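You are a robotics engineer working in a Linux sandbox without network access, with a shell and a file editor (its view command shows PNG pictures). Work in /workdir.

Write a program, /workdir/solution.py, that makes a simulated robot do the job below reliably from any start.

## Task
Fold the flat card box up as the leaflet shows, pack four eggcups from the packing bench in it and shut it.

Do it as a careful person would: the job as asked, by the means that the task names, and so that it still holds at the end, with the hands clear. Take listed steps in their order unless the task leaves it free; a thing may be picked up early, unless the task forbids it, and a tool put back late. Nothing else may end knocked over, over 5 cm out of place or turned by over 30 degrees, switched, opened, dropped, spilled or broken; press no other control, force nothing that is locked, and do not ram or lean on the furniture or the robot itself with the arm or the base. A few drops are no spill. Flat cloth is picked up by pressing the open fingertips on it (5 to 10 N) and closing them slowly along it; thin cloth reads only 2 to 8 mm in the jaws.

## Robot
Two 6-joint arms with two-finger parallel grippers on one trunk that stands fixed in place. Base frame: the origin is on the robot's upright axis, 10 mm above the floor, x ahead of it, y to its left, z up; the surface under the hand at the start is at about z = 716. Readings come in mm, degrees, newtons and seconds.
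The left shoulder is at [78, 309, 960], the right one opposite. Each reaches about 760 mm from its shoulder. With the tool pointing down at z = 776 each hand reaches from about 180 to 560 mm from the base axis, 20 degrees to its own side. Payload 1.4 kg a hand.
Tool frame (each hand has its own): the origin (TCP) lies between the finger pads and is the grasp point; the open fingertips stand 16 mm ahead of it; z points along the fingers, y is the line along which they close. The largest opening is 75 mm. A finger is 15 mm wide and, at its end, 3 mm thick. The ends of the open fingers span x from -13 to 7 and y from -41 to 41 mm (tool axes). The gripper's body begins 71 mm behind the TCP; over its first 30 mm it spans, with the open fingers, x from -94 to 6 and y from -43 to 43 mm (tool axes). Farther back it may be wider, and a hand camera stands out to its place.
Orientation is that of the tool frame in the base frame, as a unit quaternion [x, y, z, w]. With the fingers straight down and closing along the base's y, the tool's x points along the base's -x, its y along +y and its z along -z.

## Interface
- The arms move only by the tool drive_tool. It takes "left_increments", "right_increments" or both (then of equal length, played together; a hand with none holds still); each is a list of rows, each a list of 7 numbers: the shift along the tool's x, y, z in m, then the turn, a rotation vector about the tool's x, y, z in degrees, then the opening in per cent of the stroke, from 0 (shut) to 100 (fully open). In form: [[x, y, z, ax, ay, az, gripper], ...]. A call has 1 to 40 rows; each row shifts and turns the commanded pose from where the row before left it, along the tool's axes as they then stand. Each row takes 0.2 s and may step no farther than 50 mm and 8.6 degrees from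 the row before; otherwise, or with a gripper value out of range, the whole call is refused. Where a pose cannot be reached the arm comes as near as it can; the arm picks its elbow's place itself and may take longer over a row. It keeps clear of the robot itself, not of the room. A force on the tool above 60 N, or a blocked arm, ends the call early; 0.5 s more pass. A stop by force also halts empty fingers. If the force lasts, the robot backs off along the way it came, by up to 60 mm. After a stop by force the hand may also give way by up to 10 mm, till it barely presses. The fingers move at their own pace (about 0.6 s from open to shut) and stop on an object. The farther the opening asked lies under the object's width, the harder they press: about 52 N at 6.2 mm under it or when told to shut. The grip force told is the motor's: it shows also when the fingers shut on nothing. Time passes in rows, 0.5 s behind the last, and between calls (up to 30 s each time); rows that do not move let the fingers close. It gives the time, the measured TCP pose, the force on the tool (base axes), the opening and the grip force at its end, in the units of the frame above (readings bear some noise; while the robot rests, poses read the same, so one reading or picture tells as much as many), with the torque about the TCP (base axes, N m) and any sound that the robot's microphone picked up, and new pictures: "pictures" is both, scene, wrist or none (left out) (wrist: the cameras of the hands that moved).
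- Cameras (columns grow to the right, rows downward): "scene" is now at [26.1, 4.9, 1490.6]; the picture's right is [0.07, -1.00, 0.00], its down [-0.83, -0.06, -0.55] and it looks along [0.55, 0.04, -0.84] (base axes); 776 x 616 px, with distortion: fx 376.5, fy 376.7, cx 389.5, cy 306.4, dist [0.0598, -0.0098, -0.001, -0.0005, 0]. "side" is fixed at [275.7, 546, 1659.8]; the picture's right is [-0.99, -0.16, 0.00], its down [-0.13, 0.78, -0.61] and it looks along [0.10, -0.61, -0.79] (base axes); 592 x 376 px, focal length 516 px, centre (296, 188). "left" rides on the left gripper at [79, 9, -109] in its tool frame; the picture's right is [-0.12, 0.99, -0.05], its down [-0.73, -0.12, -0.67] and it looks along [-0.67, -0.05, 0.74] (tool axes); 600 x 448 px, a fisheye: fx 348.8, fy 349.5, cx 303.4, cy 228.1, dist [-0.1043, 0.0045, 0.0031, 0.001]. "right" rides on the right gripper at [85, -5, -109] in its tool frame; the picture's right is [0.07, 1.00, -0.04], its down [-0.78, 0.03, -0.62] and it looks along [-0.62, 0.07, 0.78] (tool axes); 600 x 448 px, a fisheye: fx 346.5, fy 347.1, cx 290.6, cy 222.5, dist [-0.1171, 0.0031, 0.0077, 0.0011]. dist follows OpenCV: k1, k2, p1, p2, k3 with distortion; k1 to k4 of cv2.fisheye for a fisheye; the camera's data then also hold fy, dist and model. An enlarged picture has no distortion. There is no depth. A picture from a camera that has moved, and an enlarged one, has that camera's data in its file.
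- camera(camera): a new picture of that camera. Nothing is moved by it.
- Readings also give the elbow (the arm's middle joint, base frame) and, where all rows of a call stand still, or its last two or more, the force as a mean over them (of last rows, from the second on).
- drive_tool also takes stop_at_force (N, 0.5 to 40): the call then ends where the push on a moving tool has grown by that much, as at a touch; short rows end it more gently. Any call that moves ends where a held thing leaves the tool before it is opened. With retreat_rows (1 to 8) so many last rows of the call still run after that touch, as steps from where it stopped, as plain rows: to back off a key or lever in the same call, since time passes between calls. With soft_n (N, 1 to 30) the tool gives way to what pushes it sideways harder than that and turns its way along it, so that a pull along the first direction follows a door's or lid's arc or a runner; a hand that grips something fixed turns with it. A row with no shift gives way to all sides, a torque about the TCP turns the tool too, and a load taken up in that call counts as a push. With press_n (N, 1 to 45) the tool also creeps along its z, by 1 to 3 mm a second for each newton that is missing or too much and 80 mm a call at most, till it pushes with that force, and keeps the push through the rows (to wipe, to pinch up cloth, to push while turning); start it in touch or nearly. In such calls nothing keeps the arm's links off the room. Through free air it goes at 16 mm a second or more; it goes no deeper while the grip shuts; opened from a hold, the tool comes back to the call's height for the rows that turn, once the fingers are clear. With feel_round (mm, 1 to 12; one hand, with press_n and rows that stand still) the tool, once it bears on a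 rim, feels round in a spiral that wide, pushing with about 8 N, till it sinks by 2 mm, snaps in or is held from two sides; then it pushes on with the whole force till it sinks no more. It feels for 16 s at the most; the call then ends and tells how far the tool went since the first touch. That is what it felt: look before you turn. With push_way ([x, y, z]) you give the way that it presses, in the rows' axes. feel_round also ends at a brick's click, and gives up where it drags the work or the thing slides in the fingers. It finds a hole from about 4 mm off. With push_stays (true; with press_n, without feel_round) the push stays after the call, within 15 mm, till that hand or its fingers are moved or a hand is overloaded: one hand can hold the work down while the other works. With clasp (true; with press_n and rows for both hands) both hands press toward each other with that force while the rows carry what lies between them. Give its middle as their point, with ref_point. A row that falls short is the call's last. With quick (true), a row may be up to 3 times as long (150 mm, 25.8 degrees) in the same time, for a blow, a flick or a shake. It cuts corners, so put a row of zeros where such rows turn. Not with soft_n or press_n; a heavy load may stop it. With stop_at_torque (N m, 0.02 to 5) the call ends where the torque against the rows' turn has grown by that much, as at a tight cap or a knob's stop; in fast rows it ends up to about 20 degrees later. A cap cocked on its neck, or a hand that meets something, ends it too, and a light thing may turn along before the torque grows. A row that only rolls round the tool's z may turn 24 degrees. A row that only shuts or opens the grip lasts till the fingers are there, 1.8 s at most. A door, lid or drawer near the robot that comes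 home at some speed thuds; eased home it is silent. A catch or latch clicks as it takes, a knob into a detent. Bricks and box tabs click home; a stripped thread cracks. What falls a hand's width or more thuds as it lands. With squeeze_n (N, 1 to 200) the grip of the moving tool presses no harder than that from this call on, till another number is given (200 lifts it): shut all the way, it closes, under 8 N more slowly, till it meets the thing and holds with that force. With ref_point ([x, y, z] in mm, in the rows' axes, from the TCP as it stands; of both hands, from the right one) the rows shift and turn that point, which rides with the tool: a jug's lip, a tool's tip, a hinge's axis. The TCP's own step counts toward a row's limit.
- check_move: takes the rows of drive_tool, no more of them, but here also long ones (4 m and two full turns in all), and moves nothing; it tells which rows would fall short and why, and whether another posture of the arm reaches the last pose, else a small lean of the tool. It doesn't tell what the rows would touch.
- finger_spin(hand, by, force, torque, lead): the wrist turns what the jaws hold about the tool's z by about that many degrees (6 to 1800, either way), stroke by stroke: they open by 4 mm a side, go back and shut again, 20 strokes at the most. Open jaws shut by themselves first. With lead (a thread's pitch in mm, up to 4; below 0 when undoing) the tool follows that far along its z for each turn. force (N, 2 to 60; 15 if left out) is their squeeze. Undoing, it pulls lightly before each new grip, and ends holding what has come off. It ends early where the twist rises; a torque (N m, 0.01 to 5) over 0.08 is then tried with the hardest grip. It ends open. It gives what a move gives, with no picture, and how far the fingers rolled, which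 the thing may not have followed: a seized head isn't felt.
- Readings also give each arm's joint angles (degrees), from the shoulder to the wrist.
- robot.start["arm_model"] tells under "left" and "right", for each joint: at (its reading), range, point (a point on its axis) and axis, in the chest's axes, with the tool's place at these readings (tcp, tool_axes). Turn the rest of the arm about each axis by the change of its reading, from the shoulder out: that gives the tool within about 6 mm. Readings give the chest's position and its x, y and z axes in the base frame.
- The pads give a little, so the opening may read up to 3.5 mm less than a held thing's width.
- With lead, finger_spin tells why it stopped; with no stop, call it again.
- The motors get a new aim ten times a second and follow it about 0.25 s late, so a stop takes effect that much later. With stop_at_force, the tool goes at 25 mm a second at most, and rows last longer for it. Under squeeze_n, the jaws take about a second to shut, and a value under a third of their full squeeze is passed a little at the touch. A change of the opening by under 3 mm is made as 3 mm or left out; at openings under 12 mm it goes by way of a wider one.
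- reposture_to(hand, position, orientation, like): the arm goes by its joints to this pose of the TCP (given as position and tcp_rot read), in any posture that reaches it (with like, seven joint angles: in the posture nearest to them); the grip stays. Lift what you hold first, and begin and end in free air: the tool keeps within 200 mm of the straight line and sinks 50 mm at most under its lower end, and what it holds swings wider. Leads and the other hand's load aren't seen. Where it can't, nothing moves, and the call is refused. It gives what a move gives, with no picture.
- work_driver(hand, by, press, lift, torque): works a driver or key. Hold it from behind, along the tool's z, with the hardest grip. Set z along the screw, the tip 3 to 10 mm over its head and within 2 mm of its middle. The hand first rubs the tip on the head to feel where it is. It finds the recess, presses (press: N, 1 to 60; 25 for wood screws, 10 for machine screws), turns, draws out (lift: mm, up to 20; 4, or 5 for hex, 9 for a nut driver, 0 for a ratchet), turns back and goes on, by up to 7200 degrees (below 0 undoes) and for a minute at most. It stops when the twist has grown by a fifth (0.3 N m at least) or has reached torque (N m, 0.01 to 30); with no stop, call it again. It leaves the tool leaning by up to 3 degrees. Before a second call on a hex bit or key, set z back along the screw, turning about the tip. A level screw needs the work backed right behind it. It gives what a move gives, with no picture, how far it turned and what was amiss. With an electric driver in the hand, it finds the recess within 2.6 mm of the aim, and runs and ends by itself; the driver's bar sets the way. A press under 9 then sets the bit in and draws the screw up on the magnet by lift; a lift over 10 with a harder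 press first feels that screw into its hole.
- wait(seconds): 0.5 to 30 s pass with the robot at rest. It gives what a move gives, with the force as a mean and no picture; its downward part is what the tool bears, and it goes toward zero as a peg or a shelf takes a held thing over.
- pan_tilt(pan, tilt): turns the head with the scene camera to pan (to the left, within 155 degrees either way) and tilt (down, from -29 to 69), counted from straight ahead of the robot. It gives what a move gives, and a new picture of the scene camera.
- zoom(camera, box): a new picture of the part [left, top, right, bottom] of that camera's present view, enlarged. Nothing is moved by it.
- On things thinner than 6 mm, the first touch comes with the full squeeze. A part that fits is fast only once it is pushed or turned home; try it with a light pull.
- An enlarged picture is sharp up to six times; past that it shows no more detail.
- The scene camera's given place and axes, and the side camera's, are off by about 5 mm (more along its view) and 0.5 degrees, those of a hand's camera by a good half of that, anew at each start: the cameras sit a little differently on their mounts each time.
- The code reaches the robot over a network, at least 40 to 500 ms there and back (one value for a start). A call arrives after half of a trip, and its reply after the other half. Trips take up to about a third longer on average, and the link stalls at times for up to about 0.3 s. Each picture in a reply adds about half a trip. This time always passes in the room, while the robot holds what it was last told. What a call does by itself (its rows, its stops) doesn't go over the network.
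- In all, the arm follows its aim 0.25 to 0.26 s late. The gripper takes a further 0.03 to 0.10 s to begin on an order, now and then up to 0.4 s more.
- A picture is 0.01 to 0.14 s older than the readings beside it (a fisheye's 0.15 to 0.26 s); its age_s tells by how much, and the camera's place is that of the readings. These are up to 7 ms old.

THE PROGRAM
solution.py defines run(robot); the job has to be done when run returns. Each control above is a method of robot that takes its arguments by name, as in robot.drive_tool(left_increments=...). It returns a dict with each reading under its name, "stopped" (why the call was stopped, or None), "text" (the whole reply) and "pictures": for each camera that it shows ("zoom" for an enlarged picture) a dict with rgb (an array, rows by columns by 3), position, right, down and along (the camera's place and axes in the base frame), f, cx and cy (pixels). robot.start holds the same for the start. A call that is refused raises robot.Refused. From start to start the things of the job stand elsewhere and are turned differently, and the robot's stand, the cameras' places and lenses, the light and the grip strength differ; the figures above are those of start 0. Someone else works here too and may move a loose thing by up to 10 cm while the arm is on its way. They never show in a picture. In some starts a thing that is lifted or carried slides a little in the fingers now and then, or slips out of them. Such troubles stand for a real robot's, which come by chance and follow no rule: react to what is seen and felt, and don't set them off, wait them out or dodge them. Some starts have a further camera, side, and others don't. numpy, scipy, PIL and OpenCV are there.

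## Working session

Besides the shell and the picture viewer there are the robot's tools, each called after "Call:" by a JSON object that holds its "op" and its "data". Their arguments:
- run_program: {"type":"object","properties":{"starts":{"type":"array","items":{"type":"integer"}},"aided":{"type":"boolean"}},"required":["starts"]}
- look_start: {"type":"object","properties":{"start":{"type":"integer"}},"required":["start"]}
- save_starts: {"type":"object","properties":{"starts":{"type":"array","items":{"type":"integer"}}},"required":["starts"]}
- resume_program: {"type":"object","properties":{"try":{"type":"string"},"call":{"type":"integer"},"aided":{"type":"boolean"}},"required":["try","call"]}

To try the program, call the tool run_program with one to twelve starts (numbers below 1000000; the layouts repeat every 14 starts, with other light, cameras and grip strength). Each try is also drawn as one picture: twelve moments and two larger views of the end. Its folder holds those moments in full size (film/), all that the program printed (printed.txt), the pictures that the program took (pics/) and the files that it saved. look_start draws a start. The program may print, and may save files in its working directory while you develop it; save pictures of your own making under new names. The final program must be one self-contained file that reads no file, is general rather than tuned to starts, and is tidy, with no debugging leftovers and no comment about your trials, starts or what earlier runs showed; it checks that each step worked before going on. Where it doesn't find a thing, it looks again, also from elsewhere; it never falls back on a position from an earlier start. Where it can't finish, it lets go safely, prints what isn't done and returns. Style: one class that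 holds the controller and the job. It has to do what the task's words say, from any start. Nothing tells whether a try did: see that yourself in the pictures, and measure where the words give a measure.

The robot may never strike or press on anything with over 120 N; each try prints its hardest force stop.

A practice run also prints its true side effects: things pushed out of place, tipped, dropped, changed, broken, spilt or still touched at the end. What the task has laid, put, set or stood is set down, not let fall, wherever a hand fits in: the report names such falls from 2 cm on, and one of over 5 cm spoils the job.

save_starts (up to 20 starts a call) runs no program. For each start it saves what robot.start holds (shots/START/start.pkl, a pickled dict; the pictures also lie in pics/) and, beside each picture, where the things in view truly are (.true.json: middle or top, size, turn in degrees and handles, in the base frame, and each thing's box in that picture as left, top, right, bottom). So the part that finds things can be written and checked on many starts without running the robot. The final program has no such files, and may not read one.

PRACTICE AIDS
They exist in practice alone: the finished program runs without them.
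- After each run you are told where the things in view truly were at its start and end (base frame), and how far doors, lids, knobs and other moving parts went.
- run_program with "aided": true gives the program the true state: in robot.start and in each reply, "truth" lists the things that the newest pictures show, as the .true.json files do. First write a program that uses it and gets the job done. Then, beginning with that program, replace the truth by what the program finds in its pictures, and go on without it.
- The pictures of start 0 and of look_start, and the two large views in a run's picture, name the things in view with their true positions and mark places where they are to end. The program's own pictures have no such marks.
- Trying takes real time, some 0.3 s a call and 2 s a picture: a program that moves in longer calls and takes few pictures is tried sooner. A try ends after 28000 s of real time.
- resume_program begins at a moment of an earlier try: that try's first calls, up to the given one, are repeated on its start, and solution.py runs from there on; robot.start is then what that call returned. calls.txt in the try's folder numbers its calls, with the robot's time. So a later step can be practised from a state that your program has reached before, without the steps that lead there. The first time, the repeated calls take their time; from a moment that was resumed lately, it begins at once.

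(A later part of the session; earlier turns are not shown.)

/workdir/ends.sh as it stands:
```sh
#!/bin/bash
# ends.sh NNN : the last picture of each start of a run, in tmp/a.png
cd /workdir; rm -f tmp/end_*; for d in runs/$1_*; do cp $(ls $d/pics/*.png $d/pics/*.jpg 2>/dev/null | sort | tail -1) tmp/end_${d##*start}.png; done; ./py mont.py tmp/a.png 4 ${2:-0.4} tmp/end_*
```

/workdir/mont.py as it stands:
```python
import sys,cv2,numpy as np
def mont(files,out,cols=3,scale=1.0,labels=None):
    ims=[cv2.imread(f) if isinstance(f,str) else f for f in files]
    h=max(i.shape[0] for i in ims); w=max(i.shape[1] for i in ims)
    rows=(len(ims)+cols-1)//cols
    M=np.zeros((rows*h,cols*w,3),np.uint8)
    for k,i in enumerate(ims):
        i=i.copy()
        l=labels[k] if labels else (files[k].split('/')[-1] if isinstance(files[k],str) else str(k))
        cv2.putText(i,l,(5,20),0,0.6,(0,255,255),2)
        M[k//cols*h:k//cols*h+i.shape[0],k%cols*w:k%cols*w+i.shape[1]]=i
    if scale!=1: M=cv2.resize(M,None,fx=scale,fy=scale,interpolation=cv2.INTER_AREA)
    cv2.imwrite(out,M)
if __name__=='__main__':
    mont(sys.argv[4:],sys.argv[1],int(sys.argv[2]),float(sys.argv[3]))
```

Call:
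{"op": "run_program", "data": {"starts": [238,239,240,241,242,243,244,245,246,247,248,249], "aided": false}}

```text
start 238: the program ran to its end; ended at 1588 s after 603 calls; force stops 0; side effects: none; picture: runs/115_start238/film.png
truly, at the start (base frame, mm): flat card box middle [380.0, -240.0, 717.0], turned 163.0 degrees; eggcup middle [298.0, 67.0, 732.0], turned -6.0 degrees; flat card box inside top [379.0, -241.0, 718.0], turned 163.0 degrees; eggcup middle [331.0, 156.0, 732.0], turned 34.0 degrees; eggcup middle [510.0, 174.0, 732.0], turned -155.0 degrees; eggcup middle [404.0, 65.0, 732.0], turned 135.0 degrees; flat card box front wall middle [412.0, -132.0, 717.0], turned to -0.0 degrees (shut 90.0, open 0.0); flat card box right side middle [277.0, -208.0, 717.0], turned to -0.0 degrees (shut 90.0, open 0.0); flat card box left side middle [482.0, -271.0, 717.0], turned to -0.0 degrees (shut 90.0, open 0.0); flat card box wall top middle [421.0, -105.0, 717.0], turned to -0.0 degrees (shut 90.0, open 0.0); flat card box back wall middle [347.0, -347.0, 717.0], turned to -0.0 degrees (shut 90.0, open 0.0); flat card box right front ear middle [310.0, -101.0, 717.0], turned to -0.0 degrees (shut 90.0, open 0.0); flat card box left front ear middle [515.0, -163.0, 717.0], turned to -0.0 degrees (shut 90.0, open 0.0); flat card box inner wall middle [429.0, -77.0, 717.0], turned to -0.0 degrees (shut 90.0, open 0.0); flat card box right back ear middle [245.0, -315.0, 717.0], turned to 0.0 degrees (shut 90.0, open 0.0); flat card box left back ear middle [449.0, -378.0, 717.0], turned to 0.0 degrees (shut 90.0, open 0.0)
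truly, at the end (base frame, mm): flat card box middle [400.0, -14.0, 717.0], turned 179.0 degrees; eggcup middle [364.0, -50.0, 735.0], turned -139.0 degrees; flat card box inside top [400.0, -16.0, 718.0], turned 179.0 degrees; eggcup middle [439.0, 17.0, 735.0], turned 164.0 degrees; eggcup middle [439.0, -51.0, 735.0], turned 76.0 degrees; eggcup middle [365.0, 20.0, 735.0], turned 55.0 degrees; paperweight middle [386.0, 797.0, 761.0], turned -19.0 degrees; folded green t-shirt middle [346.0, 827.0, 745.0]; folded green t-shirt middle [351.0, 820.0, 725.0]
truly, parts that move: flat card box front wall turns from 90 (shut) to 0 (open) degrees: -0 at the start, -0.1 to 90.6 on the way, 89.6 at the end; flat card box right side turns from 90 (shut) to 0 (open) degrees: -0 at the start, -0 to 158.3 on the way, 89.6 at the end; flat card box left side turns from 90 (shut) to 0 (open) degrees: -0 at the start, -0 to 150.4 on the way, 88.8 at the end; flat card box wall top turns from 90 (shut) to 0 (open) degrees: -0 at the start, -0 to 80.3 on the way, 78.8 at the end; flat card box back wall turns from 90 (shut) to 0 (open) degrees: -0 at the start, -0.7 to 90.5 on the way, 89.2 at the end; flat card box right front ear turns from 90 (shut) to 0 (open) degrees: -0 at the start, -70.3 to 147.3 on the way, 89.6 at the end; flat card box left front ear turns from 90 (shut) to 0 (open) degrees: -0 at the start, -40.9 to 146.6 on the way, 89.6 at the end; flat card box inner wall turns from 90 (shut) to 0 (open) degrees: -0 at the start, -0 to 127.1 on the way, 100.2 at the end
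The box is packed and shut.

start 239: the program ran to its end; ended at 1761 s after 687 calls; force stops 0; side effects: none; picture: runs/115_start239/film.png
truly, at the start (base frame, mm): flat card box middle [502.0, -292.0, 727.0], turned 178.0 degrees; eggcup middle [479.0, 212.0, 742.0], turned 57.0 degrees; flat card box inside top [502.0, -293.0, 729.0], turned 178.0 degrees; eggcup middle [606.0, 88.0, 742.0], turned -120.0 degrees; eggcup middle [367.0, 42.0, 742.0], turned 15.0 degrees; eggcup middle [595.0, -27.0, 742.0], turned 171.0 degrees; flat card box right front ear middle [399.0, -175.0, 727.0], turned to -0.0 degrees (shut 90.0, open 0.0); flat card box right side middle [395.0, -288.0, 727.0], turned to -0.0 degrees (shut 90.0, open 0.0); flat card box front wall middle [506.0, -179.0, 727.0], turned to -0.0 degrees (shut 90.0, open 0.0); flat card box wall top middle [507.0, -151.0, 727.0], turned to -0.0 degrees (shut 90.0, open 0.0); flat card box inner wall middle [508.0, -122.0, 727.0], turned to -0.0 degrees (shut 90.0, open 0.0); flat card box right back ear middle [391.0, -399.0, 727.0], turned to 0.0 degrees (shut 90.0, open 0.0); flat card box left front ear middle [613.0, -183.0, 727.0], turned to -0.0 degrees (shut 90.0, open 0.0); flat card box back wall middle [498.0, -404.0, 727.0], turned to -0.0 degrees (shut 90.0, open 0.0); flat card box left side middle [609.0, -296.0, 727.0], turned to -0.0 degrees (shut 90.0, open 0.0); flat card box left back ear middle [605.0, -407.0, 727.0], turned to 0.0 degrees (shut 90.0, open 0.0)
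truly, at the end (base frame, mm): flat card box middle [410.0, -10.0, 727.0], turned -179.0 degrees; eggcup middle [375.0, -47.0, 745.0], turned -160.0 degrees; flat card box inside top [410.0, -12.0, 729.0], turned -179.0 degrees; eggcup middle [450.0, -47.0, 745.0], turned 76.0 degrees; eggcup middle [375.0, 21.0, 745.0], turned 60.0 degrees; eggcup middle [449.0, 22.0, 745.0], turned -105.0 degrees; folded green t-shirt middle [283.0, 816.0, 755.0]; paperweight middle [333.0, 810.0, 772.0], turned 12.0 degrees; folded green t-shirt middle [291.0, 812.0, 735.0]
truly, parts that move: flat card box right front ear turns from 90 (shut) to 0 (open) degrees: -0 at the start, -69.5 to 147.3 on the way, 89.6 at the end; flat card box right side turns from 90 (shut) to 0 (open) degrees: -0 at the start, -0 to 158.1 on the way, 89.7 at the end; flat card box front wall turns from 90 (shut) to 0 (open) degrees: -0 at the start, -0.1 to 90.6 on the way, 89.4 at the end; flat card box wall top turns from 90 (shut) to 0 (open) degrees: -0 at the start, -0.1 to 89.8 on the way, 88.2 at the end; flat card box inner wall turns from 90 (shut) to 0 (open) degrees: -0 at the start, -0 to 129.9 on the way, 90.9 at the end; flat card box right back ear turns from 90 (shut) to 0 (open) degrees: 0 at the start, -69.5 to 148.6 on the way, 89.4 at the end; flat card box left front ear turns from 90 (shut) to 0 (open) degrees: -0 at the start, -62.5 to 148.6 on the way, 89.6 at the end; flat card box back wall turns from 90 (shut) to 0 (open) degrees: -0 at the start, -1.6 to 90.5 on the way, 87.7 at the end
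The box is packed and shut.

start 240: the program ran to its end; ended at 417 s after 200 calls; force stops 0; side effects: eggcup was dropped, not set down; eggcup was let fall 7 cm into its place; picture: runs/115_start240/film.png
truly, at the start (base frame, mm): flat card box middle [516.0, -275.0, 723.0], turned -163.0 degrees; eggcup middle [452.0, 43.0, 738.0], turned 128.0 degrees; flat card box inside top [516.0, -276.0, 724.0], turned -163.0 degrees; eggcup middle [344.0, 107.0, 738.0], turned 99.0 degrees; eggcup middle [565.0, 139.0, 738.0], turned -137.0 degrees; eggcup middle [380.0, -12.0, 738.0], turned -2.0 degrees; flat card box right front ear middle [380.0, -199.0, 723.0], turned to -0.0 degrees (shut 90.0, open 0.0); flat card box inner wall middle [465.0, -113.0, 723.0], turned to -0.0 degrees (shut 90.0, open 0.0); flat card box wall top middle [474.0, -140.0, 723.0], turned to -0.0 degrees (shut 90.0, open 0.0); flat card box front wall middle [482.0, -168.0, 723.0], turned to -0.0 degrees (shut 90.0, open 0.0); flat card box right side middle [413.0, -307.0, 723.0], turned to -0.0 degrees (shut 90.0, open 0.0); flat card box left front ear middle [584.0, -135.0, 723.0], turned to -0.0 degrees (shut 90.0, open 0.0); flat card box left side middle [618.0, -243.0, 723.0], turned to -0.0 degrees (shut 90.0, open 0.0); flat card box right back ear middle [447.0, -413.0, 723.0], turned to 0.0 degrees (shut 90.0, open 0.0); flat card box back wall middle [549.0, -382.0, 723.0], turned to -0.0 degrees (shut 90.0, open 0.0); flat card box left back ear middle [651.0, -350.0, 723.0], turned to 0.0 degrees (shut 90.0, open 0.0)
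truly, at the end (base frame, mm): 
truly, parts that move: flat card box right front ear turns from 90 (shut) to 0 (open) degrees: -0 at the start, -0 to -0 on the way, -0 at the end; flat card box inner wall turns from 90 (shut) to 0 (open) degrees: -0 at the start, -0 to -0 on the way, -0 at the end; flat card box wall top turns from 90 (shut) to 0 (open) degrees: -0 at the start, -0 to -0 on the way, -0 at the end; flat card box front wall turns from 90 (shut) to 0 (open) degrees: -0 at the start, -0 to -0 on the way, -0 at the end; flat card box right side turns from 90 (shut) to 0 (open) degrees: -0 at the start, -0 to -0 on the way, -0 at the end; flat card box left front ear turns from 90 (shut) to 0 (open) degrees: -0 at the start, -0 to -0 on the way, -0 at the end; flat card box left side turns from 90 (shut) to 0 (open) degrees: -0 at the start, -0 to -0 on the way, -0 at the end; flat card box right back ear turns from 90 (shut) to 0 (open) degrees: 0 at the start, 0 to 0 on the way, 0 at the end
While trying to find the things and stand the eggcups aside: four upright eggcups are not to be seen
While trying to find the things and stand the eggcups aside: four upright eggcups are not to be seen
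While trying to find the things and stand the eggcups aside: four upright eggcups are not to be seen
While trying to find the things and stand the eggcups aside: four upright eggcups are not to be seen
Not done: find the things and stand the eggcups aside; slide the blank between the hands; gauge the arms over the blank; lift the blank's edges off the bench; raise the sides; tuck the ears in; raise the front wall and roll the inner wall into its slots; fold the back wall; fold the lid's wings and flap; raise the lid off the bench; set the four eggcups in the box; shut the lid

start 241: the program ran to its end; ended at 1592 s after 602 calls; force stops 0; side effects: none; picture: runs/115_start241/film.png
truly, at the start (base frame, mm): flat card box middle [494.0, -183.0, 720.0], turned -155.0 degrees; eggcup middle [444.0, 238.0, 736.0], turned 50.0 degrees; flat card box inside top [494.0, -184.0, 722.0], turned -155.0 degrees; eggcup middle [379.0, 94.0, 736.0], turned 10.0 degrees; eggcup middle [639.0, 196.0, 736.0], turned -111.0 degrees; eggcup middle [530.0, 103.0, 736.0], turned -171.0 degrees; flat card box right front ear middle [349.0, -126.0, 720.0], turned to -0.0 degrees (shut 90.0, open 0.0); flat card box right side middle [397.0, -228.0, 720.0], turned to -0.0 degrees (shut 90.0, open 0.0); flat card box front wall middle [446.0, -81.0, 720.0], turned to -0.0 degrees (shut 90.0, open 0.0); flat card box wall top middle [434.0, -55.0, 720.0], turned to -0.0 degrees (shut 90.0, open 0.0); flat card box inner wall middle [422.0, -29.0, 720.0], turned to -0.0 degrees (shut 90.0, open 0.0); flat card box right back ear middle [444.0, -329.0, 720.0], turned to 0.0 degrees (shut 90.0, open 0.0); flat card box back wall middle [541.0, -285.0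, 720.0], turned to -0.0 degrees (shut 90.0, open 0.0); flat card box left front ear middle [543.0, -36.0, 720.0], turned to -0.0 degrees (shut 90.0, open 0.0); flat card box left side middle [591.0, -137.0, 720.0], turned to -0.0 degrees (shut 90.0, open 0.0); paperweight middle [292.0, 732.0, 764.0], turned -45.0 degrees
truly, at the end (base frame, mm): flat card box middle [395.0, -14.0, 720.0], turned 178.0 degrees; flat card box inside top [395.0, -16.0, 722.0], turned 178.0 degrees; eggcup middle [362.0, -51.0, 739.0], turned 65.0 degrees; eggcup middle [435.0, -52.0, 739.0], turned 41.0 degrees; eggcup middle [360.0, 18.0, 739.0], turned -96.0 degrees; paperweight middle [292.0, 732.0, 764.0], turned -45.0 degrees; folded green t-shirt middle [268.0, 775.0, 748.0]; folded green t-shirt middle [269.0, 766.0, 728.0]
truly, parts that move: flat card box right front ear turns from 90 (shut) to 0 (open) degrees: -0 at the start, -69.1 to 147 on the way, 89.6 at the end; flat card box right side turns from 90 (shut) to 0 (open) degrees: -0 at the start, -0 to 158 on the way, 89.7 at the end; flat card box front wall turns from 90 (shut) to 0 (open) degrees: -0 at the start, -0.1 to 90.6 on the way, 89.5 at the end; flat card box wall top turns from 90 (shut) to 0 (open) degrees: -0 at the start, -0 to 83.5 on the way, 82.1 at the end; flat card box inner wall turns from 90 (shut) to 0 (open) degrees: -0 at the start, -0 to 126 on the way, 97 at the end; flat card box right back ear turns from 90 (shut) to 0 (open) degrees: 0 at the start, -69 to 147 on the way, 89.6 at the end; flat card box back wall turns from 90 (shut) to 0 (open) degrees: -0 at the start, -0.9 to 90.5 on the way, 87.7 at the end; flat card box left front ear turns from 90 (shut) to 0 (open) degrees: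 -0 at the start, -55.5 to 143.6 on the way, 89.6 at the end
The box is packed and shut.

start 242: the program ran to its end; ended at 1579 s after 605 calls; force stops 0; side effects: none; picture: runs/115_start242/film.png
truly, at the start (base frame, mm): flat card box middle [351.0, -161.0, 718.0], turned 171.0 degrees; eggcup middle [532.0, 34.0, 735.0], turned -174.0 degrees; flat card box inside top [351.0, -163.0, 720.0], turned 171.0 degrees; eggcup middle [316.0, 134.0, 735.0], turned 69.0 degrees; eggcup middle [448.0, 103.0, 735.0], turned 138.0 degrees; eggcup middle [262.0, 31.0, 735.0], turned -32.0 degrees; flat card box inner wall middle [377.0, 7.0, 718.0], turned to -0.0 degrees (shut 90.0, open 0.0); flat card box wall top middle [373.0, -22.0, 718.0], turned to -0.0 degrees (shut 90.0, open 0.0); flat card box right side middle [245.0, -144.0, 718.0], turned to -0.0 degrees (shut 90.0, open 0.0); flat card box front wall middle [369.0, -50.0, 718.0], turned to -0.0 degrees (shut 90.0, open 0.0); flat card box right front ear middle [263.0, -33.0, 718.0], turned to -0.0 degrees (shut 90.0, open 0.0); flat card box back wall middle [334.0, -272.0, 718.0], turned to -0.0 degrees (shut 90.0, open 0.0); flat card box right back ear middle [228.0, -255.0, 718.0], turned to 0.0 degrees (shut 90.0, open 0.0); flat card box left side middle [457.0, -178.0, 718.0], turned to -0.0 degrees (shut 90.0, open 0.0); flat card box left front ear middle [474.0, -66.0, 718.0], turned to -0.0 degrees (shut 90.0, open 0.0); flat card box left back ear middle [440.0, -288.0, 718.0], turned to 0.0 degrees (shut 90.0, open 0.0)
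truly, at the end (base frame, mm): flat card box middle [380.0, -17.0, 718.0], turned 180.0 degrees; eggcup middle [418.0, 13.0, 738.0], turned -142.0 degrees; flat card box inside top [380.0, -19.0, 720.0], turned 180.0 degrees; eggcup middle [419.0, -55.0, 738.0], turned 169.0 degrees; eggcup middle [346.0, -55.0, 738.0], turned 101.0 degrees; eggcup middle [348.0, 13.0, 738.0], turned 58.0 degrees; paperweight middle [307.0, 731.0, 763.0], turned -19.0 degrees; folded green t-shirt middle [267.0, 758.0, 746.0]; folded green t-shirt middle [271.0, 751.0, 726.0]; saucer middle [519.0, 743.0, 729.0], turned -32.0 degrees
truly, parts that move: flat card box inner wall turns from 90 (shut) to 0 (open) degrees: -0 at the start, -0 to 130.8 on the way, 91.3 at the end; flat card box wall top turns from 90 (shut) to 0 (open) degrees: -0 at the start, -0 to 89.4 on the way, 87.9 at the end; flat card box right side turns from 90 (shut) to 0 (open) degrees: -0 at the start, -0 to 157.9 on the way, 89.7 at the end; flat card box front wall turns from 90 (shut) to 0 (open) degrees: -0 at the start, -0.1 to 90.6 on the way, 89.4 at the end; flat card box right front ear turns from 90 (shut) to 0 (open) degrees: -0 at the start, -69 to 145.5 on the way, 89.6 at the end; flat card box back wall turns from 90 (shut) to 0 (open) degrees: -0 at the start, -1.4 to 90.5 on the way, 87.7 at the end; flat card box right back ear turns from 90 (shut) to 0 (open) degrees: 0 at the start, -68.9 to 148.1 on the way, 89.5 at the end; flat card box left side turns from 90 (shut) to 0 (open) degrees: -0 at the start, -0 to 154.3 on the way, 89.3 at the end
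The box is packed and shut.

start 243: the program ran to its end; ended at 2294 s after 940 calls; force stops 1, the hardest at 60 N; side effects: none; picture: runs/115_start243/film.png
truly, at the start (base frame, mm): flat card box middle [358.0, -174.0, 717.0], turned -148.0 degrees; eggcup middle [311.0, 59.0, 733.0], turned -15.0 degrees; flat card box inside top [359.0, -175.0, 718.0], turned -148.0 degrees; eggcup middle [422.0, 51.0, 733.0], turned 126.0 degrees; eggcup middle [281.0, 148.0, 733.0], turned 67.0 degrees; eggcup middle [370.0, 160.0, 733.0], turned -125.0 degrees; flat card box left side middle [449.0, -117.0, 717.0], turned to -0.0 degrees (shut 90.0, open 0.0); flat card box front wall middle [299.0, -78.0, 717.0], turned to -0.0 degrees (shut 90.0, open 0.0); flat card box left front ear middle [390.0, -22.0, 717.0], turned to -0.0 degrees (shut 90.0, open 0.0); flat card box wall top middle [284.0, -54.0, 717.0], turned to -0.0 degrees (shut 90.0, open 0.0); flat card box right side middle [267.0, -230.0, 717.0], turned to 0.0 degrees (shut 90.0, open 0.0); flat card box back wall middle [417.0, -269.0, 717.0], turned to -0.0 degrees (shut 90.0, open 0.0); flat card box inner wall middle [269.0, -29.0, 717.0], turned to -0.0 degrees (shut 90.0, open 0.0); flat card box left back ear middle [508.0, -212.0, 717.0], turned to 0.0 degrees (shut 90.0, open 0.0); flat card box right front ear middle [208.0, -134.0, 717.0], turned to -0.0 degrees (shut 90.0, open 0.0); flat card box right back ear middle [326.0, -325.0, 717.0], turned to 0.0 degrees (shut 90.0, open 0.0)
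truly, at the end (base frame, mm): flat card box middle [384.0, -6.0, 717.0], turned 178.0 degrees; eggcup middle [420.0, -42.0, 736.0], turned 156.0 degrees; flat card box inside top [384.0, -7.0, 718.0], turned 178.0 degrees; eggcup middle [422.0, 28.0, 736.0], turned -95.0 degrees; eggcup middle [347.0, -41.0, 736.0], turned 114.0 degrees; eggcup middle [351.0, 29.0, 736.0], turned 136.0 degrees; paperweight middle [193.0, 787.0, 761.0], turned 21.0 degrees; folded green t-shirt middle [143.0, 785.0, 745.0]; folded green t-shirt middle [151.0, 783.0, 725.0]; saucer middle [428.0, 740.0, 728.0], turned 53.0 degrees
truly, parts that move: flat card box left side turns from 90 (shut) to 0 (open) degrees: -0 at the start, -0 to 154.4 on the way, 91 at the end; flat card box front wall turns from 90 (shut) to 0 (open) degrees: -0 at the start, -0.1 to 90.6 on the way, 89.5 at the end; flat card box left front ear turns from 90 (shut) to 0 (open) degrees: -0 at the start, -54.3 to 152.3 on the way, 89.6 at the end; flat card box wall top turns from 90 (shut) to 0 (open) degrees: -0 at the start, -0.5 to 87.6 on the way, 86 at the end; flat card box right side turns from 90 (shut) to 0 (open) degrees: 0 at the start, 0 to 158.1 on the way, 89.8 at the end; flat card box back wall turns from 90 (shut) to 0 (open) degrees: -0 at the start, -0.7 to 90.5 on the way, 87.7 at the end; flat card box inner wall turns from 90 (shut) to 0 (open) degrees: -0 at the start, -0.1 to 131.3 on the way, 93.1 at the end; flat card box left back ear turns from 90 (shut) to 0 (open) degrees: 0 at the start, -57.4 to 147.1 on the way, 89.5 at the end
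While folding the far side: a move was cut short: stopped in row 11 (right hand): the force on the tool passed its limit at 60 N (the readings are from after the stop); the commanded pose is now the measured one
While folding the near front ear: a move was cut short: left hand out of reach, approached as far as the arm can
The box is packed and shut.

start 244: the program ran to its end; ended at 1526 s after 600 calls; force stops 0; side effects: none; picture: runs/115_start244/film.png
truly, at the start (base frame, mm): flat card box middle [439.0, -276.0, 720.0], turned -158.0 degrees; eggcup middle [508.0, -35.0, 735.0], turned 118.0 degrees; flat card box inside top [439.0, -278.0, 722.0], turned -158.0 degrees; eggcup middle [390.0, 91.0, 735.0], turned 72.0 degrees; eggcup middle [507.0, 83.0, 735.0], turned -160.0 degrees; eggcup middle [368.0, -44.0, 735.0], turned -20.0 degrees; flat card box right front ear middle [297.0, -213.0, 720.0], turned to -0.0 degrees (shut 90.0, open 0.0); flat card box right side middle [340.0, -317.0, 720.0], turned to -0.0 degrees (shut 90.0, open 0.0); flat card box front wall middle [396.0, -172.0, 720.0], turned to -0.0 degrees (shut 90.0, open 0.0); flat card box wall top middle [385.0, -146.0, 720.0], turned to -0.0 degrees (shut 90.0, open 0.0); flat card box inner wall middle [374.0, -119.0, 720.0], turned to -0.0 degrees (shut 90.0, open 0.0); paperweight middle [355.0, 709.0, 765.0], turned -6.0 degrees; flat card box right back ear middle [382.0, -420.0, 720.0], turned to 0.0 degrees (shut 90.0, open 0.0); folded green t-shirt middle [309.0, 727.0, 748.0]; flat card box back wall middle [481.0, -380.0, 720.0], turned to -0.0 degrees (shut 90.0, open 0.0); flat card box left front ear middle [495.0, -131.0, 720.0],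 turned to -0.0 degrees (shut 90.0, open 0.0)
truly, at the end (base frame, mm): flat card box middle [392.0, -4.0, 720.0], turned 179.0 degrees; eggcup middle [359.0, -43.0, 738.0], turned 148.0 degrees; flat card box inside top [392.0, -6.0, 722.0], turned 179.0 degrees; eggcup middle [429.0, -42.0, 738.0], turned -145.0 degrees; eggcup middle [430.0, 26.0, 738.0], turned 102.0 degrees; eggcup middle [360.0, 28.0, 738.0], turned 26.0 degrees; paperweight middle [355.0, 709.0, 765.0], turned -6.0 degrees; folded green t-shirt middle [309.0, 727.0, 748.0]; folded green t-shirt middle [315.0, 721.0, 728.0]
truly, parts that move: flat card box right front ear turns from 90 (shut) to 0 (open) degrees: -0 at the start, -70.8 to 148.1 on the way, 89.6 at the end; flat card box right side turns from 90 (shut) to 0 (open) degrees: -0 at the start, -0 to 158.5 on the way, 89.5 at the end; flat card box front wall turns from 90 (shut) to 0 (open) degrees: -0 at the start, -0.1 to 90.6 on the way, 89.4 at the end; flat card box wall top turns from 90 (shut) to 0 (open) degrees: -0 at the start, -0 to 89.1 on the way, 87.6 at the end; flat card box inner wall turns from 90 (shut) to 0 (open) degrees: -0 at the start, -0 to 126.9 on the way, 91.6 at the end; flat card box right back ear turns from 90 (shut) to 0 (open) degrees: 0 at the start, -70.7 to 148.1 on the way, 89.6 at the end; flat card box back wall turns from 90 (shut) to 0 (open) degrees: -0 at the start, -1 to 90.5 on the way, 89.6 at the end; flat card box left front ear turns from 90 (shut) to 0 (open) degrees: -0 at the start, -48.5 to 146.4 on the way, 89.6 at the end
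The box is packed and shut.

start 245: the program ran to its end; ended at 1818 s after 666 calls; force stops 0; side effects: none; picture: runs/115_start245/film.png
truly, at the start (base frame, mm): flat card box middle [410.0, -264.0, 732.0], turned -178.0 degrees; eggcup middle [476.0, -15.0, 748.0], turned 152.0 degrees; flat card box inside top [410.0, -265.0, 733.0], turned -178.0 degrees; eggcup middle [283.0, -34.0, 748.0], turned 6.0 degrees; eggcup middle [377.0, 135.0, 748.0], turned 31.0 degrees; eggcup middle [589.0, 118.0, 748.0], turned -136.0 degrees; flat card box front wall middle [405.0, -151.0, 732.0], turned to -0.0 degrees (shut 90.0, open 0.0); flat card box wall top middle [404.0, -122.0, 732.0], turned to -0.0 degrees (shut 90.0, open 0.0); flat card box right front ear middle [299.0, -156.0, 732.0], turned to -0.0 degrees (shut 90.0, open 0.0); flat card box inner wall middle [403.0, -94.0, 732.0], turned to -0.0 degrees (shut 90.0, open 0.0); flat card box right side middle [303.0, -268.0, 732.0], turned to -0.0 degrees (shut 90.0, open 0.0); flat card box left front ear middle [512.0, -147.0, 732.0], turned to -0.0 degrees (shut 90.0, open 0.0); flat card box left side middle [517.0, -259.0, 732.0], turned to -0.0 degrees (shut 90.0, open 0.0); flat card box back wall middle [415.0, -376.0, 732.0], turned to -0.0 degrees (shut 90.0, open 0.0); flat card box right back ear middle [308.0, -380.0, 732.0], turned to 0.0 degrees (shut 90.0, open 0.0); flat card box left back ear middle [522.0, -371.0, 732.0], turned to 0.0 degrees (shut 90.0, open 0.0)
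truly, at the end (base frame, mm): flat card box middle [402.0, -7.0, 732.0], turned 180.0 degrees; eggcup middle [438.0, 22.0, 751.0], turned -178.0 degrees; flat card box inside top [402.0, -8.0, 733.0], turned 180.0 degrees; eggcup middle [365.0, -44.0, 751.0], turned 58.0 degrees; eggcup middle [365.0, 23.0, 751.0], turned 80.0 degrees; eggcup middle [439.0, -47.0, 751.0], turned -121.0 degrees; paperweight middle [295.0, 743.0, 777.0], turned 3.0 degrees; folded green t-shirt middle [248.0, 757.0, 759.0]; folded green t-shirt middle [254.0, 752.0, 740.0]
truly, parts that move: flat card box front wall turns from 90 (shut) to 0 (open) degrees: -0 at the start, -0.1 to 90.6 on the way, 89.4 at the end; flat card box wall top turns from 90 (shut) to 0 (open) degrees: -0 at the start, -0.4 to 89.4 on the way, 87.7 at the end; flat card box right front ear turns from 90 (shut) to 0 (open) degrees: -0 at the start, -28.3 to 150.5 on the way, 89.6 at the end; flat card box inner wall turns from 90 (shut) to 0 (open) degrees: -0 at the start, -0 to 125.3 on the way, 91.5 at the end; flat card box right side turns from 90 (shut) to 0 (open) degrees: -0 at the start, -0 to 146.9 on the way, 89.7 at the end; flat card box left front ear turns from 90 (shut) to 0 (open) degrees: -0 at the start, -32.8 to 148 on the way, 89.6 at the end; flat card box left side turns from 90 (shut) to 0 (open) degrees: -0 at the start, -0 to 148 on the way, 89.2 at the end; flat card box back wall turns from 90 (shut) to 0 (open) degrees: -0 at the start, -1.1 to 90.5 on the way, 87.7 at the end
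While folding the near wing: a move was cut short: right hand out of reach, approached as far as the arm can
The box is packed and shut.

start 246: the program ran to its end; ended at 1641 s after 604 calls; force stops 0; side effects: none; picture: runs/115_start246/film.png
truly, at the start (base frame, mm): flat card box middle [409.0, -245.0, 728.0], turned 153.0 degrees; eggcup middle [378.0, 153.0, 743.0], turned 60.0 degrees; flat card box inside top [409.0, -247.0, 729.0], turned 153.0 degrees; eggcup middle [514.0, 126.0, 743.0], turned -157.0 degrees; eggcup middle [514.0, 28.0, 743.0], turned 123.0 degrees; eggcup middle [370.0, -7.0, 743.0], turned -33.0 degrees; flat card box right side middle [314.0, -197.0, 728.0], turned to -0.0 degrees (shut 90.0, open 0.0); flat card box right front ear middle [364.0, -97.0, 728.0], turned to -0.0 degrees (shut 90.0, open 0.0); paperweight middle [395.0, 716.0, 772.0], turned 2.0 degrees; flat card box right back ear middle [264.0, -297.0, 728.0], turned to 0.0 degrees (shut 90.0, open 0.0); folded green t-shirt middle [347.0, 727.0, 756.0]; flat card box front wall middle [460.0, -145.0, 728.0], turned to -0.0 degrees (shut 90.0, open 0.0); folded green t-shirt middle [354.0, 722.0, 736.0]; flat card box wall top middle [473.0, -119.0, 728.0], turned to -0.0 degrees (shut 90.0, open 0.0); flat card box inner wall middle [486.0, -94.0, 728.0], turned to -0.0 degrees (shut 90.0, open 0.0); flat card box back wall middle [359.0, -346.0, 728.0], turned to -0.0 degrees (shut 90.0, open 0.0)
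truly, at the end (base frame, mm): flat card box middle [386.0, -7.0, 728.0], turned 179.0 degrees; eggcup middle [350.0, -43.0, 746.0], turned 154.0 degrees; flat card box inside top [386.0, -9.0, 729.0], turned 179.0 degrees; eggcup middle [425.0, -45.0, 746.0], turned -142.0 degrees; eggcup middle [432.0, 23.0, 746.0], turned 115.0 degrees; eggcup middle [354.0, 24.0, 746.0], turned 44.0 degrees; folded green t-shirt middle [347.0, 727.0, 756.0]; paperweight middle [395.0, 716.0, 772.0], turned 2.0 degrees; folded green t-shirt middle [354.0, 722.0, 736.0]
truly, parts that move: flat card box right side turns from 90 (shut) to 0 (open) degrees: -0 at the start, -0 to 158.8 on the way, 89.9 at the end; flat card box right front ear turns from 90 (shut) to 0 (open) degrees: -0 at the start, -71.8 to 148.4 on the way, 89.6 at the end; flat card box right back ear turns from 90 (shut) to 0 (open) degrees: 0 at the start, -71.8 to 146 on the way, 89.5 at the end; flat card box front wall turns from 90 (shut) to 0 (open) degrees: -0 at the start, -0.1 to 90.6 on the way, 89.6 at the end; flat card box wall top turns from 90 (shut) to 0 (open) degrees: -0 at the start, -0 to 79.9 on the way, 78.3 at the end; flat card box inner wall turns from 90 (shut) to 0 (open) degrees: -0 at the start, -0 to 129.1 on the way, 100.7 at the end; flat card box back wall turns from 90 (shut) to 0 (open) degrees: -0 at the start, -0.5 to 90.5 on the way, 88.1 at the end; flat card box lid flap turns from 90 (shut) to 0 (open) degrees: 0 at the start, 0 to 113 on the way, 85.5 at the end
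The box is packed and shut.

start 247: the program ran to its end; ended at 1807 s after 672 calls; force stops 0; side effects: none; picture: runs/115_start247/film.png
truly, at the start (base frame, mm): flat card box middle [367.0, -256.0, 732.0], turned -177.0 degrees; eggcup middle [470.0, 59.0, 748.0], turned 102.0 degrees; flat card box inside top [367.0, -257.0, 734.0], turned -177.0 degrees; eggcup middle [374.0, 110.0, 748.0], turned 97.0 degrees; eggcup middle [466.0, 178.0, 748.0], turned 179.0 degrees; eggcup middle [345.0, 48.0, 748.0], turned -1.0 degrees; flat card box right front ear middle [254.0, -149.0, 732.0], turned to -0.0 degrees (shut 90.0, open 0.0); flat card box wall top middle [359.0, -115.0, 732.0], turned to -0.0 degrees (shut 90.0, open 0.0); flat card box front wall middle [361.0, -143.0, 732.0], turned to -0.0 degrees (shut 90.0, open 0.0); flat card box inner wall middle [358.0, -86.0, 732.0], turned to -0.0 degrees (shut 90.0, open 0.0); flat card box right side middle [259.0, -261.0, 732.0], turned to -0.0 degrees (shut 90.0, open 0.0); flat card box left front ear middle [468.0, -138.0, 732.0], turned to -0.0 degrees (shut 90.0, open 0.0); flat card box left side middle [474.0, -250.0, 732.0], turned to -0.0 degrees (shut 90.0, open 0.0); flat card box right back ear middle [265.0, -373.0, 732.0], turned to 0.0 degrees (shut 90.0, open 0.0); flat card box back wall middle [372.0, -368.0, 732.0], turned to -0.0 degrees (shut 90.0, open 0.0); paperweight middle [347.0, 741.0, 777.0], turned -1.0 degrees
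truly, at the end (base frame, mm): flat card box middle [396.0, 4.0, 732.0], turned 177.0 degrees; eggcup middle [432.0, -39.0, 751.0], turned 132.0 degrees; flat card box inside top [396.0, 2.0, 734.0], turned 177.0 degrees; eggcup middle [433.0, 31.0, 751.0], turned -167.0 degrees; eggcup middle [365.0, 36.0, 751.0], turned 130.0 degrees; eggcup middle [360.0, -32.0, 751.0], turned 47.0 degrees; paperweight middle [347.0, 741.0, 777.0], turned -1.0 degrees; folded green t-shirt middle [301.0, 755.0, 760.0]; folded green t-shirt middle [307.0, 750.0, 740.0]
truly, parts that move: flat card box right front ear turns from 90 (shut) to 0 (open) degrees: -0 at the start, -73.4 to 149 on the way, 89.6 at the end; flat card box wall top turns from 90 (shut) to 0 (open) degrees: -0 at the start, -0.5 to 88.1 on the way, 86.5 at the end; flat card box front wall turns from 90 (shut) to 0 (open) degrees: -0 at the start, -0.1 to 90.6 on the way, 89.4 at the end; flat card box inner wall turns from 90 (shut) to 0 (open) degrees: -0 at the start, -0 to 129 on the way, 92.7 at the end; flat card box right side turns from 90 (shut) to 0 (open) degrees: -0 at the start, -0 to 159.3 on the way, 89.6 at the end; flat card box left front ear turns from 90 (shut) to 0 (open) degrees: -0 at the start, -34.8 to 148.3 on the way, 89.6 at the end; flat card box left side turns from 90 (shut) to 0 (open) degrees: -0 at the start, -0 to 148.5 on the way, 89.1 at the end; flat card box right back ear turns from 90 (shut) to 0 (open) degrees: 0 at the start, -73.3 to 144.1 on the way, 89.5 at the end
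The box is packed and shut.

start 248: the program ran to its end; ended at 1865 s after 693 calls; force stops 0; side effects: none; picture: runs/115_start248/film.png
truly, at the start (base frame, mm): flat card box middle [518.0, -193.0, 729.0], turned 147.0 degrees; eggcup middle [341.0, 7.0, 745.0], turned -51.0 degrees; flat card box inside top [517.0, -194.0, 730.0], turned 147.0 degrees; eggcup middle [386.0, 183.0, 745.0], turned 73.0 degrees; eggcup middle [398.0, 111.0, 745.0], turned -124.0 degrees; eggcup middle [501.0, 56.0, 745.0], turned 161.0 degrees; flat card box right back ear middle [368.0, -230.0, 729.0], turned to 0.0 degrees (shut 90.0, open 0.0); flat card box right side middle [428.0, -135.0, 729.0], turned to -0.0 degrees (shut 90.0, open 0.0); paperweight middle [323.0, 753.0, 774.0], turned 21.0 degrees; flat card box right lid wing middle [317.0, -329.0, 729.0], turned to 0.0 degrees (shut 90.0, open 0.0); folded green t-shirt middle [274.0, 749.0, 757.0]; folded green t-shirt middle [282.0, 746.0, 737.0]; flat card box back wall middle [458.0, -288.0, 729.0], turned to -0.0 degrees (shut 90.0, open 0.0); flat card box right front ear middle [488.0, -40.0, 729.0], turned to -0.0 degrees (shut 90.0, open 0.0); flat card box lid middle [400.0, -378.0, 729.0], turned to 0.0 degrees (shut 90.0, open 0.0); flat card box front wall middle [578.0, -98.0, 729.0], turned to -0.0 degrees (shut 90.0, open 0.0)
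truly, at the end (base frame, mm): flat card box middle [392.0, -3.0, 729.0], turned 178.0 degrees; eggcup middle [433.0, 30.0, 748.0], turned -168.0 degrees; flat card box inside top [392.0, -5.0, 730.0], turned 178.0 degrees; eggcup middle [425.0, -38.0, 748.0], turned -106.0 degrees; eggcup middle [361.0, -33.0, 748.0], turned 93.0 degrees; eggcup middle [365.0, 35.0, 748.0], turned 13.0 degrees; folded green t-shirt middle [274.0, 749.0, 757.0]; paperweight middle [323.0, 753.0, 774.0], turned 21.0 degrees; folded green t-shirt middle [282.0, 746.0, 737.0]
truly, parts that move: flat card box right back ear turns from 90 (shut) to 0 (open) degrees: 0 at the start, -70 to 153.2 on the way, 89.7 at the end; flat card box right side turns from 90 (shut) to 0 (open) degrees: -0 at the start, -0 to 158.2 on the way, 89.5 at the end; flat card box right lid wing turns from 90 (shut) to 0 (open) degrees: 0 at the start, 0 to 172 on the way, 94.8 at the end; flat card box back wall turns from 90 (shut) to 0 (open) degrees: -0 at the start, -0.6 to 90.5 on the way, 90.2 at the end; flat card box right front ear turns from 90 (shut) to 0 (open) degrees: -0 at the start, -70.1 to 142 on the way, 89.6 at the end; flat card box lid turns from 90 (shut) to 0 (open) degrees: 0 at the start, -2.2 to 92.5 on the way, 92.5 at the end; flat card box front wall turns from 90 (shut) to 0 (open) degrees: -0 at the start, -1 to 90.6 on the way, 89.6 at the end; flat card box lid flap turns from 90 (shut) to 0 (open) degrees: 0 at the start, 0 to 111.3 on the way, 87.7 at the end
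The box is packed and shut.

start 249: the program ran to its end; ended at 2084 s after 810 calls; force stops 0; side effects: none; picture: runs/115_start249/film.png
truly, at the start (base frame, mm): flat card box middle [537.0, -54.0, 730.0], turned 161.0 degrees; eggcup middle [539.0, 188.0, 746.0], turned 175.0 degrees; flat card box inside top [536.0, -56.0, 731.0], turned 161.0 degrees; eggcup middle [382.0, 289.0, 746.0], turned 95.0 degrees; eggcup middle [337.0, 107.0, 746.0], turned 27.0 degrees; eggcup middle [458.0, 208.0, 746.0], turned 155.0 degrees; flat card box right back ear middle [400.0, -126.0, 730.0], turned to 0.0 degrees (shut 90.0, open 0.0); flat card box right side middle [435.0, -20.0, 730.0], turned to -0.0 degrees (shut 90.0, open 0.0); flat card box right lid wing middle [374.0, -234.0, 730.0], turned to 0.0 degrees (shut 90.0, open 0.0); flat card box back wall middle [501.0, -161.0, 730.0], turned to -0.0 degrees (shut 90.0, open 0.0); flat card box right front ear middle [472.0, 87.0, 730.0], turned to -0.0 degrees (shut 90.0, open 0.0); flat card box lid middle [466.0, -262.0, 730.0], turned to 0.0 degrees (shut 90.0, open 0.0); flat card box front wall middle [573.0, 52.0, 730.0], turned to -0.0 degrees (shut 90.0, open 0.0); flat card box wall top middle [582.0, 79.0, 730.0], turned to -0.0 degrees (shut 90.0, open 0.0); flat card box left back ear middle [602.0, -194.0, 730.0], turned to 0.0 degrees (shut 90.0, open 0.0); flat card box lid flap middle [433.0, -359.0, 730.0], turned to 0.0 degrees (shut 90.0, open 0.0)
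truly, at the end (base frame, mm): flat card box middle [410.0, -2.0, 730.0], turned 176.0 degrees; eggcup middle [452.0, 28.0, 749.0], turned -169.0 degrees; flat card box inside top [410.0, -4.0, 731.0], turned 176.0 degrees; eggcup middle [449.0, -39.0, 749.0], turned -175.0 degrees; eggcup middle [375.0, -35.0, 749.0], turned 97.0 degrees; eggcup middle [378.0, 34.0, 749.0], turned 57.0 degrees; folded green t-shirt middle [386.0, 804.0, 758.0]; folded green t-shirt middle [395.0, 803.0, 738.0]; paperweight middle [431.0, 823.0, 774.0], turned 39.0 degrees
truly, parts that move: flat card box right back ear turns from 90 (shut) to 0 (open) degrees: 0 at the start, -42 to 148.2 on the way, 89.6 at the end; flat card box right side turns from 90 (shut) to 0 (open) degrees: -0 at the start, -0 to 150.3 on the way, 89.7 at the end; flat card box right lid wing turns from 90 (shut) to 0 (open) degrees: 0 at the start, 0 to 172 on the way, 93.8 at the end; flat card box back wall turns from 90 (shut) to 0 (open) degrees: -0 at the start, -0.7 to 90.5 on the way, 87.7 at the end; flat card box right front ear turns from 90 (shut) to 0 (open) degrees: -0 at the start, -42.1 to 147.8 on the way, 89.6 at the end; flat card box lid turns from 90 (shut) to 0 (open) degrees: 0 at the start, -1.6 to 94.7 on the way, 94.6 at the end; flat card box front wall turns from 90 (shut) to 0 (open) degrees: -0 at the start, -0.1 to 90.5 on the way, 89.5 at the end; flat card box wall top turns from 90 (shut) to 0 (open) degrees: -0 at the start, -0.3 to 83.2 on the way, 81.8 at the end
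The box is packed and shut.
```

```bash
cd /workdir; ./ends.sh 115; cp tmp/a.png tmp/ends115.png; sed -n 30,110p runs/115_start240/calls.txt | tr '\n' ';'; ls runs/115_start240/pics | tr '\n' ' '; ls runs/115_start240/film
```

```text
30 64.1 s drive_tool;31 64.3 s camera;32 68.9 s drive_tool;33 69.2 s camera;34 70.9 s drive_tool;35 77.7 s drive_tool;36 78.9 s pan_tilt;37 79.3 s zoom;38 81.5 s pan_tilt;39 87.4 s drive_tool;40 88.3 s drive_tool;41 88.6 s camera;42 90.9 s drive_tool;43 94.7 s drive_tool;44 96.8 s drive_tool;45 99.8 s drive_tool;46 101.7 s drive_tool;47 103.2 s drive_tool;48 104.6 s drive_tool;49 106.5 s drive_tool;50 109.5 s drive_tool;51 110.5 s drive_tool;52 110.7 s camera;53 113.0 s drive_tool;54 116.8 s drive_tool;55 118.9 s drive_tool;56 122.9 s drive_tool;57 124.8 s drive_tool;58 126.2 s drive_tool;59 127.3 s drive_tool;60 129.3 s drive_tool;61 132.4 s drive_tool;62 133.4 s drive_tool;63 133.6 s camera;64 135.9 s drive_tool;65 139.5 s drive_tool;66 141.6 s drive_tool;67 146.0 s drive_tool;68 147.9 s drive_tool;69 149.3 s drive_tool;70 150.4 s drive_tool;71 152.3 s drive_tool;72 157.4 s drive_tool;73 158.4 s drive_tool;74 158.6 s camera;75 160.9 s drive_tool;76 164.7 s drive_tool;77 167.6 s drive_tool;78 168.5 s reposture_to;79 169.4 s drive_tool;80 170.7 s drive_tool;81 176.9 s drive_tool;82 178.2 s pan_tilt;83 179.9 s pan_tilt;84 181.9 s pan_tilt;85 183.7 s pan_tilt;86 185.0 s zoom;87 186.4 s pan_tilt;88 188.8 s zoom;89 193.7 s drive_tool;90 195.1 s drive_tool;91 195.3 s camera;92 195.6 s zoom;93 196.0 s zoom;94 199.2 s drive_tool;95 199.4 s camera;96 201.9 s drive_tool;97 202.4 s camera;98 205.3 s drive_tool;99 205.5 s camera;100 207.9 s drive_tool;101 208.2 s camera;102 212.5 s drive_tool;103 212.7 s camera;104 216.2 s drive_tool;105 216.4 s camera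;106 218.3 s drive_tool;107 225.1 s drive_tool;108 231.4 s drive_tool;109 231.6 s camera;110 235.3 s drive_tool;000_left.json 000_left.png 000_right.json 000_right.png 000_scene.json 000_scene.png 000_side.json 000_side.png 007_scene.json 007_scene.png 008_zoom.json 008_zoom.png 012_right.json 012_right.png 013_zoom.json 013_zoom.png 014_zoom.json 014_zoom.png 017_right.json 017_right.png 019_right.json 019_right.png 022_right.json 022_right.png 024_right.json 024_right.png 027_right.json 027_right.png 029_right.json 029_right.png 035_left.json 035_left.png 037_left.json 037_left.png 040_left.json 040_left.png 042_left.json 042_left.png 047_scene.json 047_scene.png 048_zoom.json 048_zoom.png 049_scene.json 049_scene.png 053_left.json 053_left.png 067_left.json 067_left.png 081_left.json 081_left.png 095_left.json 095_left.png 105_scene.json 105_scene.png 106_scene.json 106_scene.png 107_scene.json 107_scene.png 108_scene.json 108_scene.png 109_zoom.json 109_zoom.png 110_scene.json 110_scene.png 111_zoom.json 111_zoom.png 114_right.json 114_right.png 115_zoom.json 115_zoom.png 116_zoom.json 116_zoom.png 119_right.json 119_right.png 121_right.json 121_right.png 123_right.json 123_right.png 125_right.json 125_right.png 128_right.json 128_right.png 130_right.json 130_right.png 135_left.json 135_left.png 137_left.json 137_left.png 140_left.json 140_left.png 142_left.json 142_left.png 146_scene.json 146_scene.png 147_zoom.json 147_zoom.png 148_scene.json 148_scene.png 149_scene.json 149_scene.png 150_scene.json 150_scene.png 151_scene.json 151_scene.png 152_zoom.json 152_zoom.png 153_scene.json 153_scene.png 154_zoom.json 154_zoom.png 157_right.json 157_right.png 158_zoom.json 158_zoom.png 159_zoom.json 159_zoom.png 161_right.json 161_right.png 164_right.json 164_right.png 166_right.json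 166_right.png 168_right.json 168_right.png 170_right.json 170_right.png 172_right.json 172_right.png 177_left.json 177_left.png 180_left.json 180_left.png 182_left.json 182_left.png 184_left.json 184_left.png 187_scene.json 187_scene.png 188_zoom.json 188_zoom.png 189_scene.json 189_scene.png 190_scene.json 190_scene.png 191_scene.json 191_scene.png 192_scene.json 192_scene.png 193_zoom.json 193_zoom.png 194_scene.json 194_scene.png 195_zoom.json 195_zoom.png 198_right.json 198_right.png 199_zoom.json 199_zoom.png 200_zoom.json 200_zoom.png 202_right.json 202_right.png 204_right.json 204_right.png 207_right.json 207_right.png 209_right.json 209_right.png 211_right.json 211_right.png 213_right.json 213_right.png 218_left.json 218_left.png 220_left.json 220_left.png 222_left.json 222_left.png 224_left.json 224_left.png 228_scene.json 228_scene.png 229_zoom.json 229_zoom.png 230_scene.json 230_scene.png 231_scene.json 231_scene.png 232_scene.json 232_scene.png 233_scene.json 233_scene.png 234_zoom.json 234_zoom.png 00_0s.png
01_35s.png
02_82s.png
03_123s.png
04_177s.png
05_199s.png
06_259s.png
07_330s.png
08_338s.png
09_379s.png
10_411s.png
11_417s.png
```

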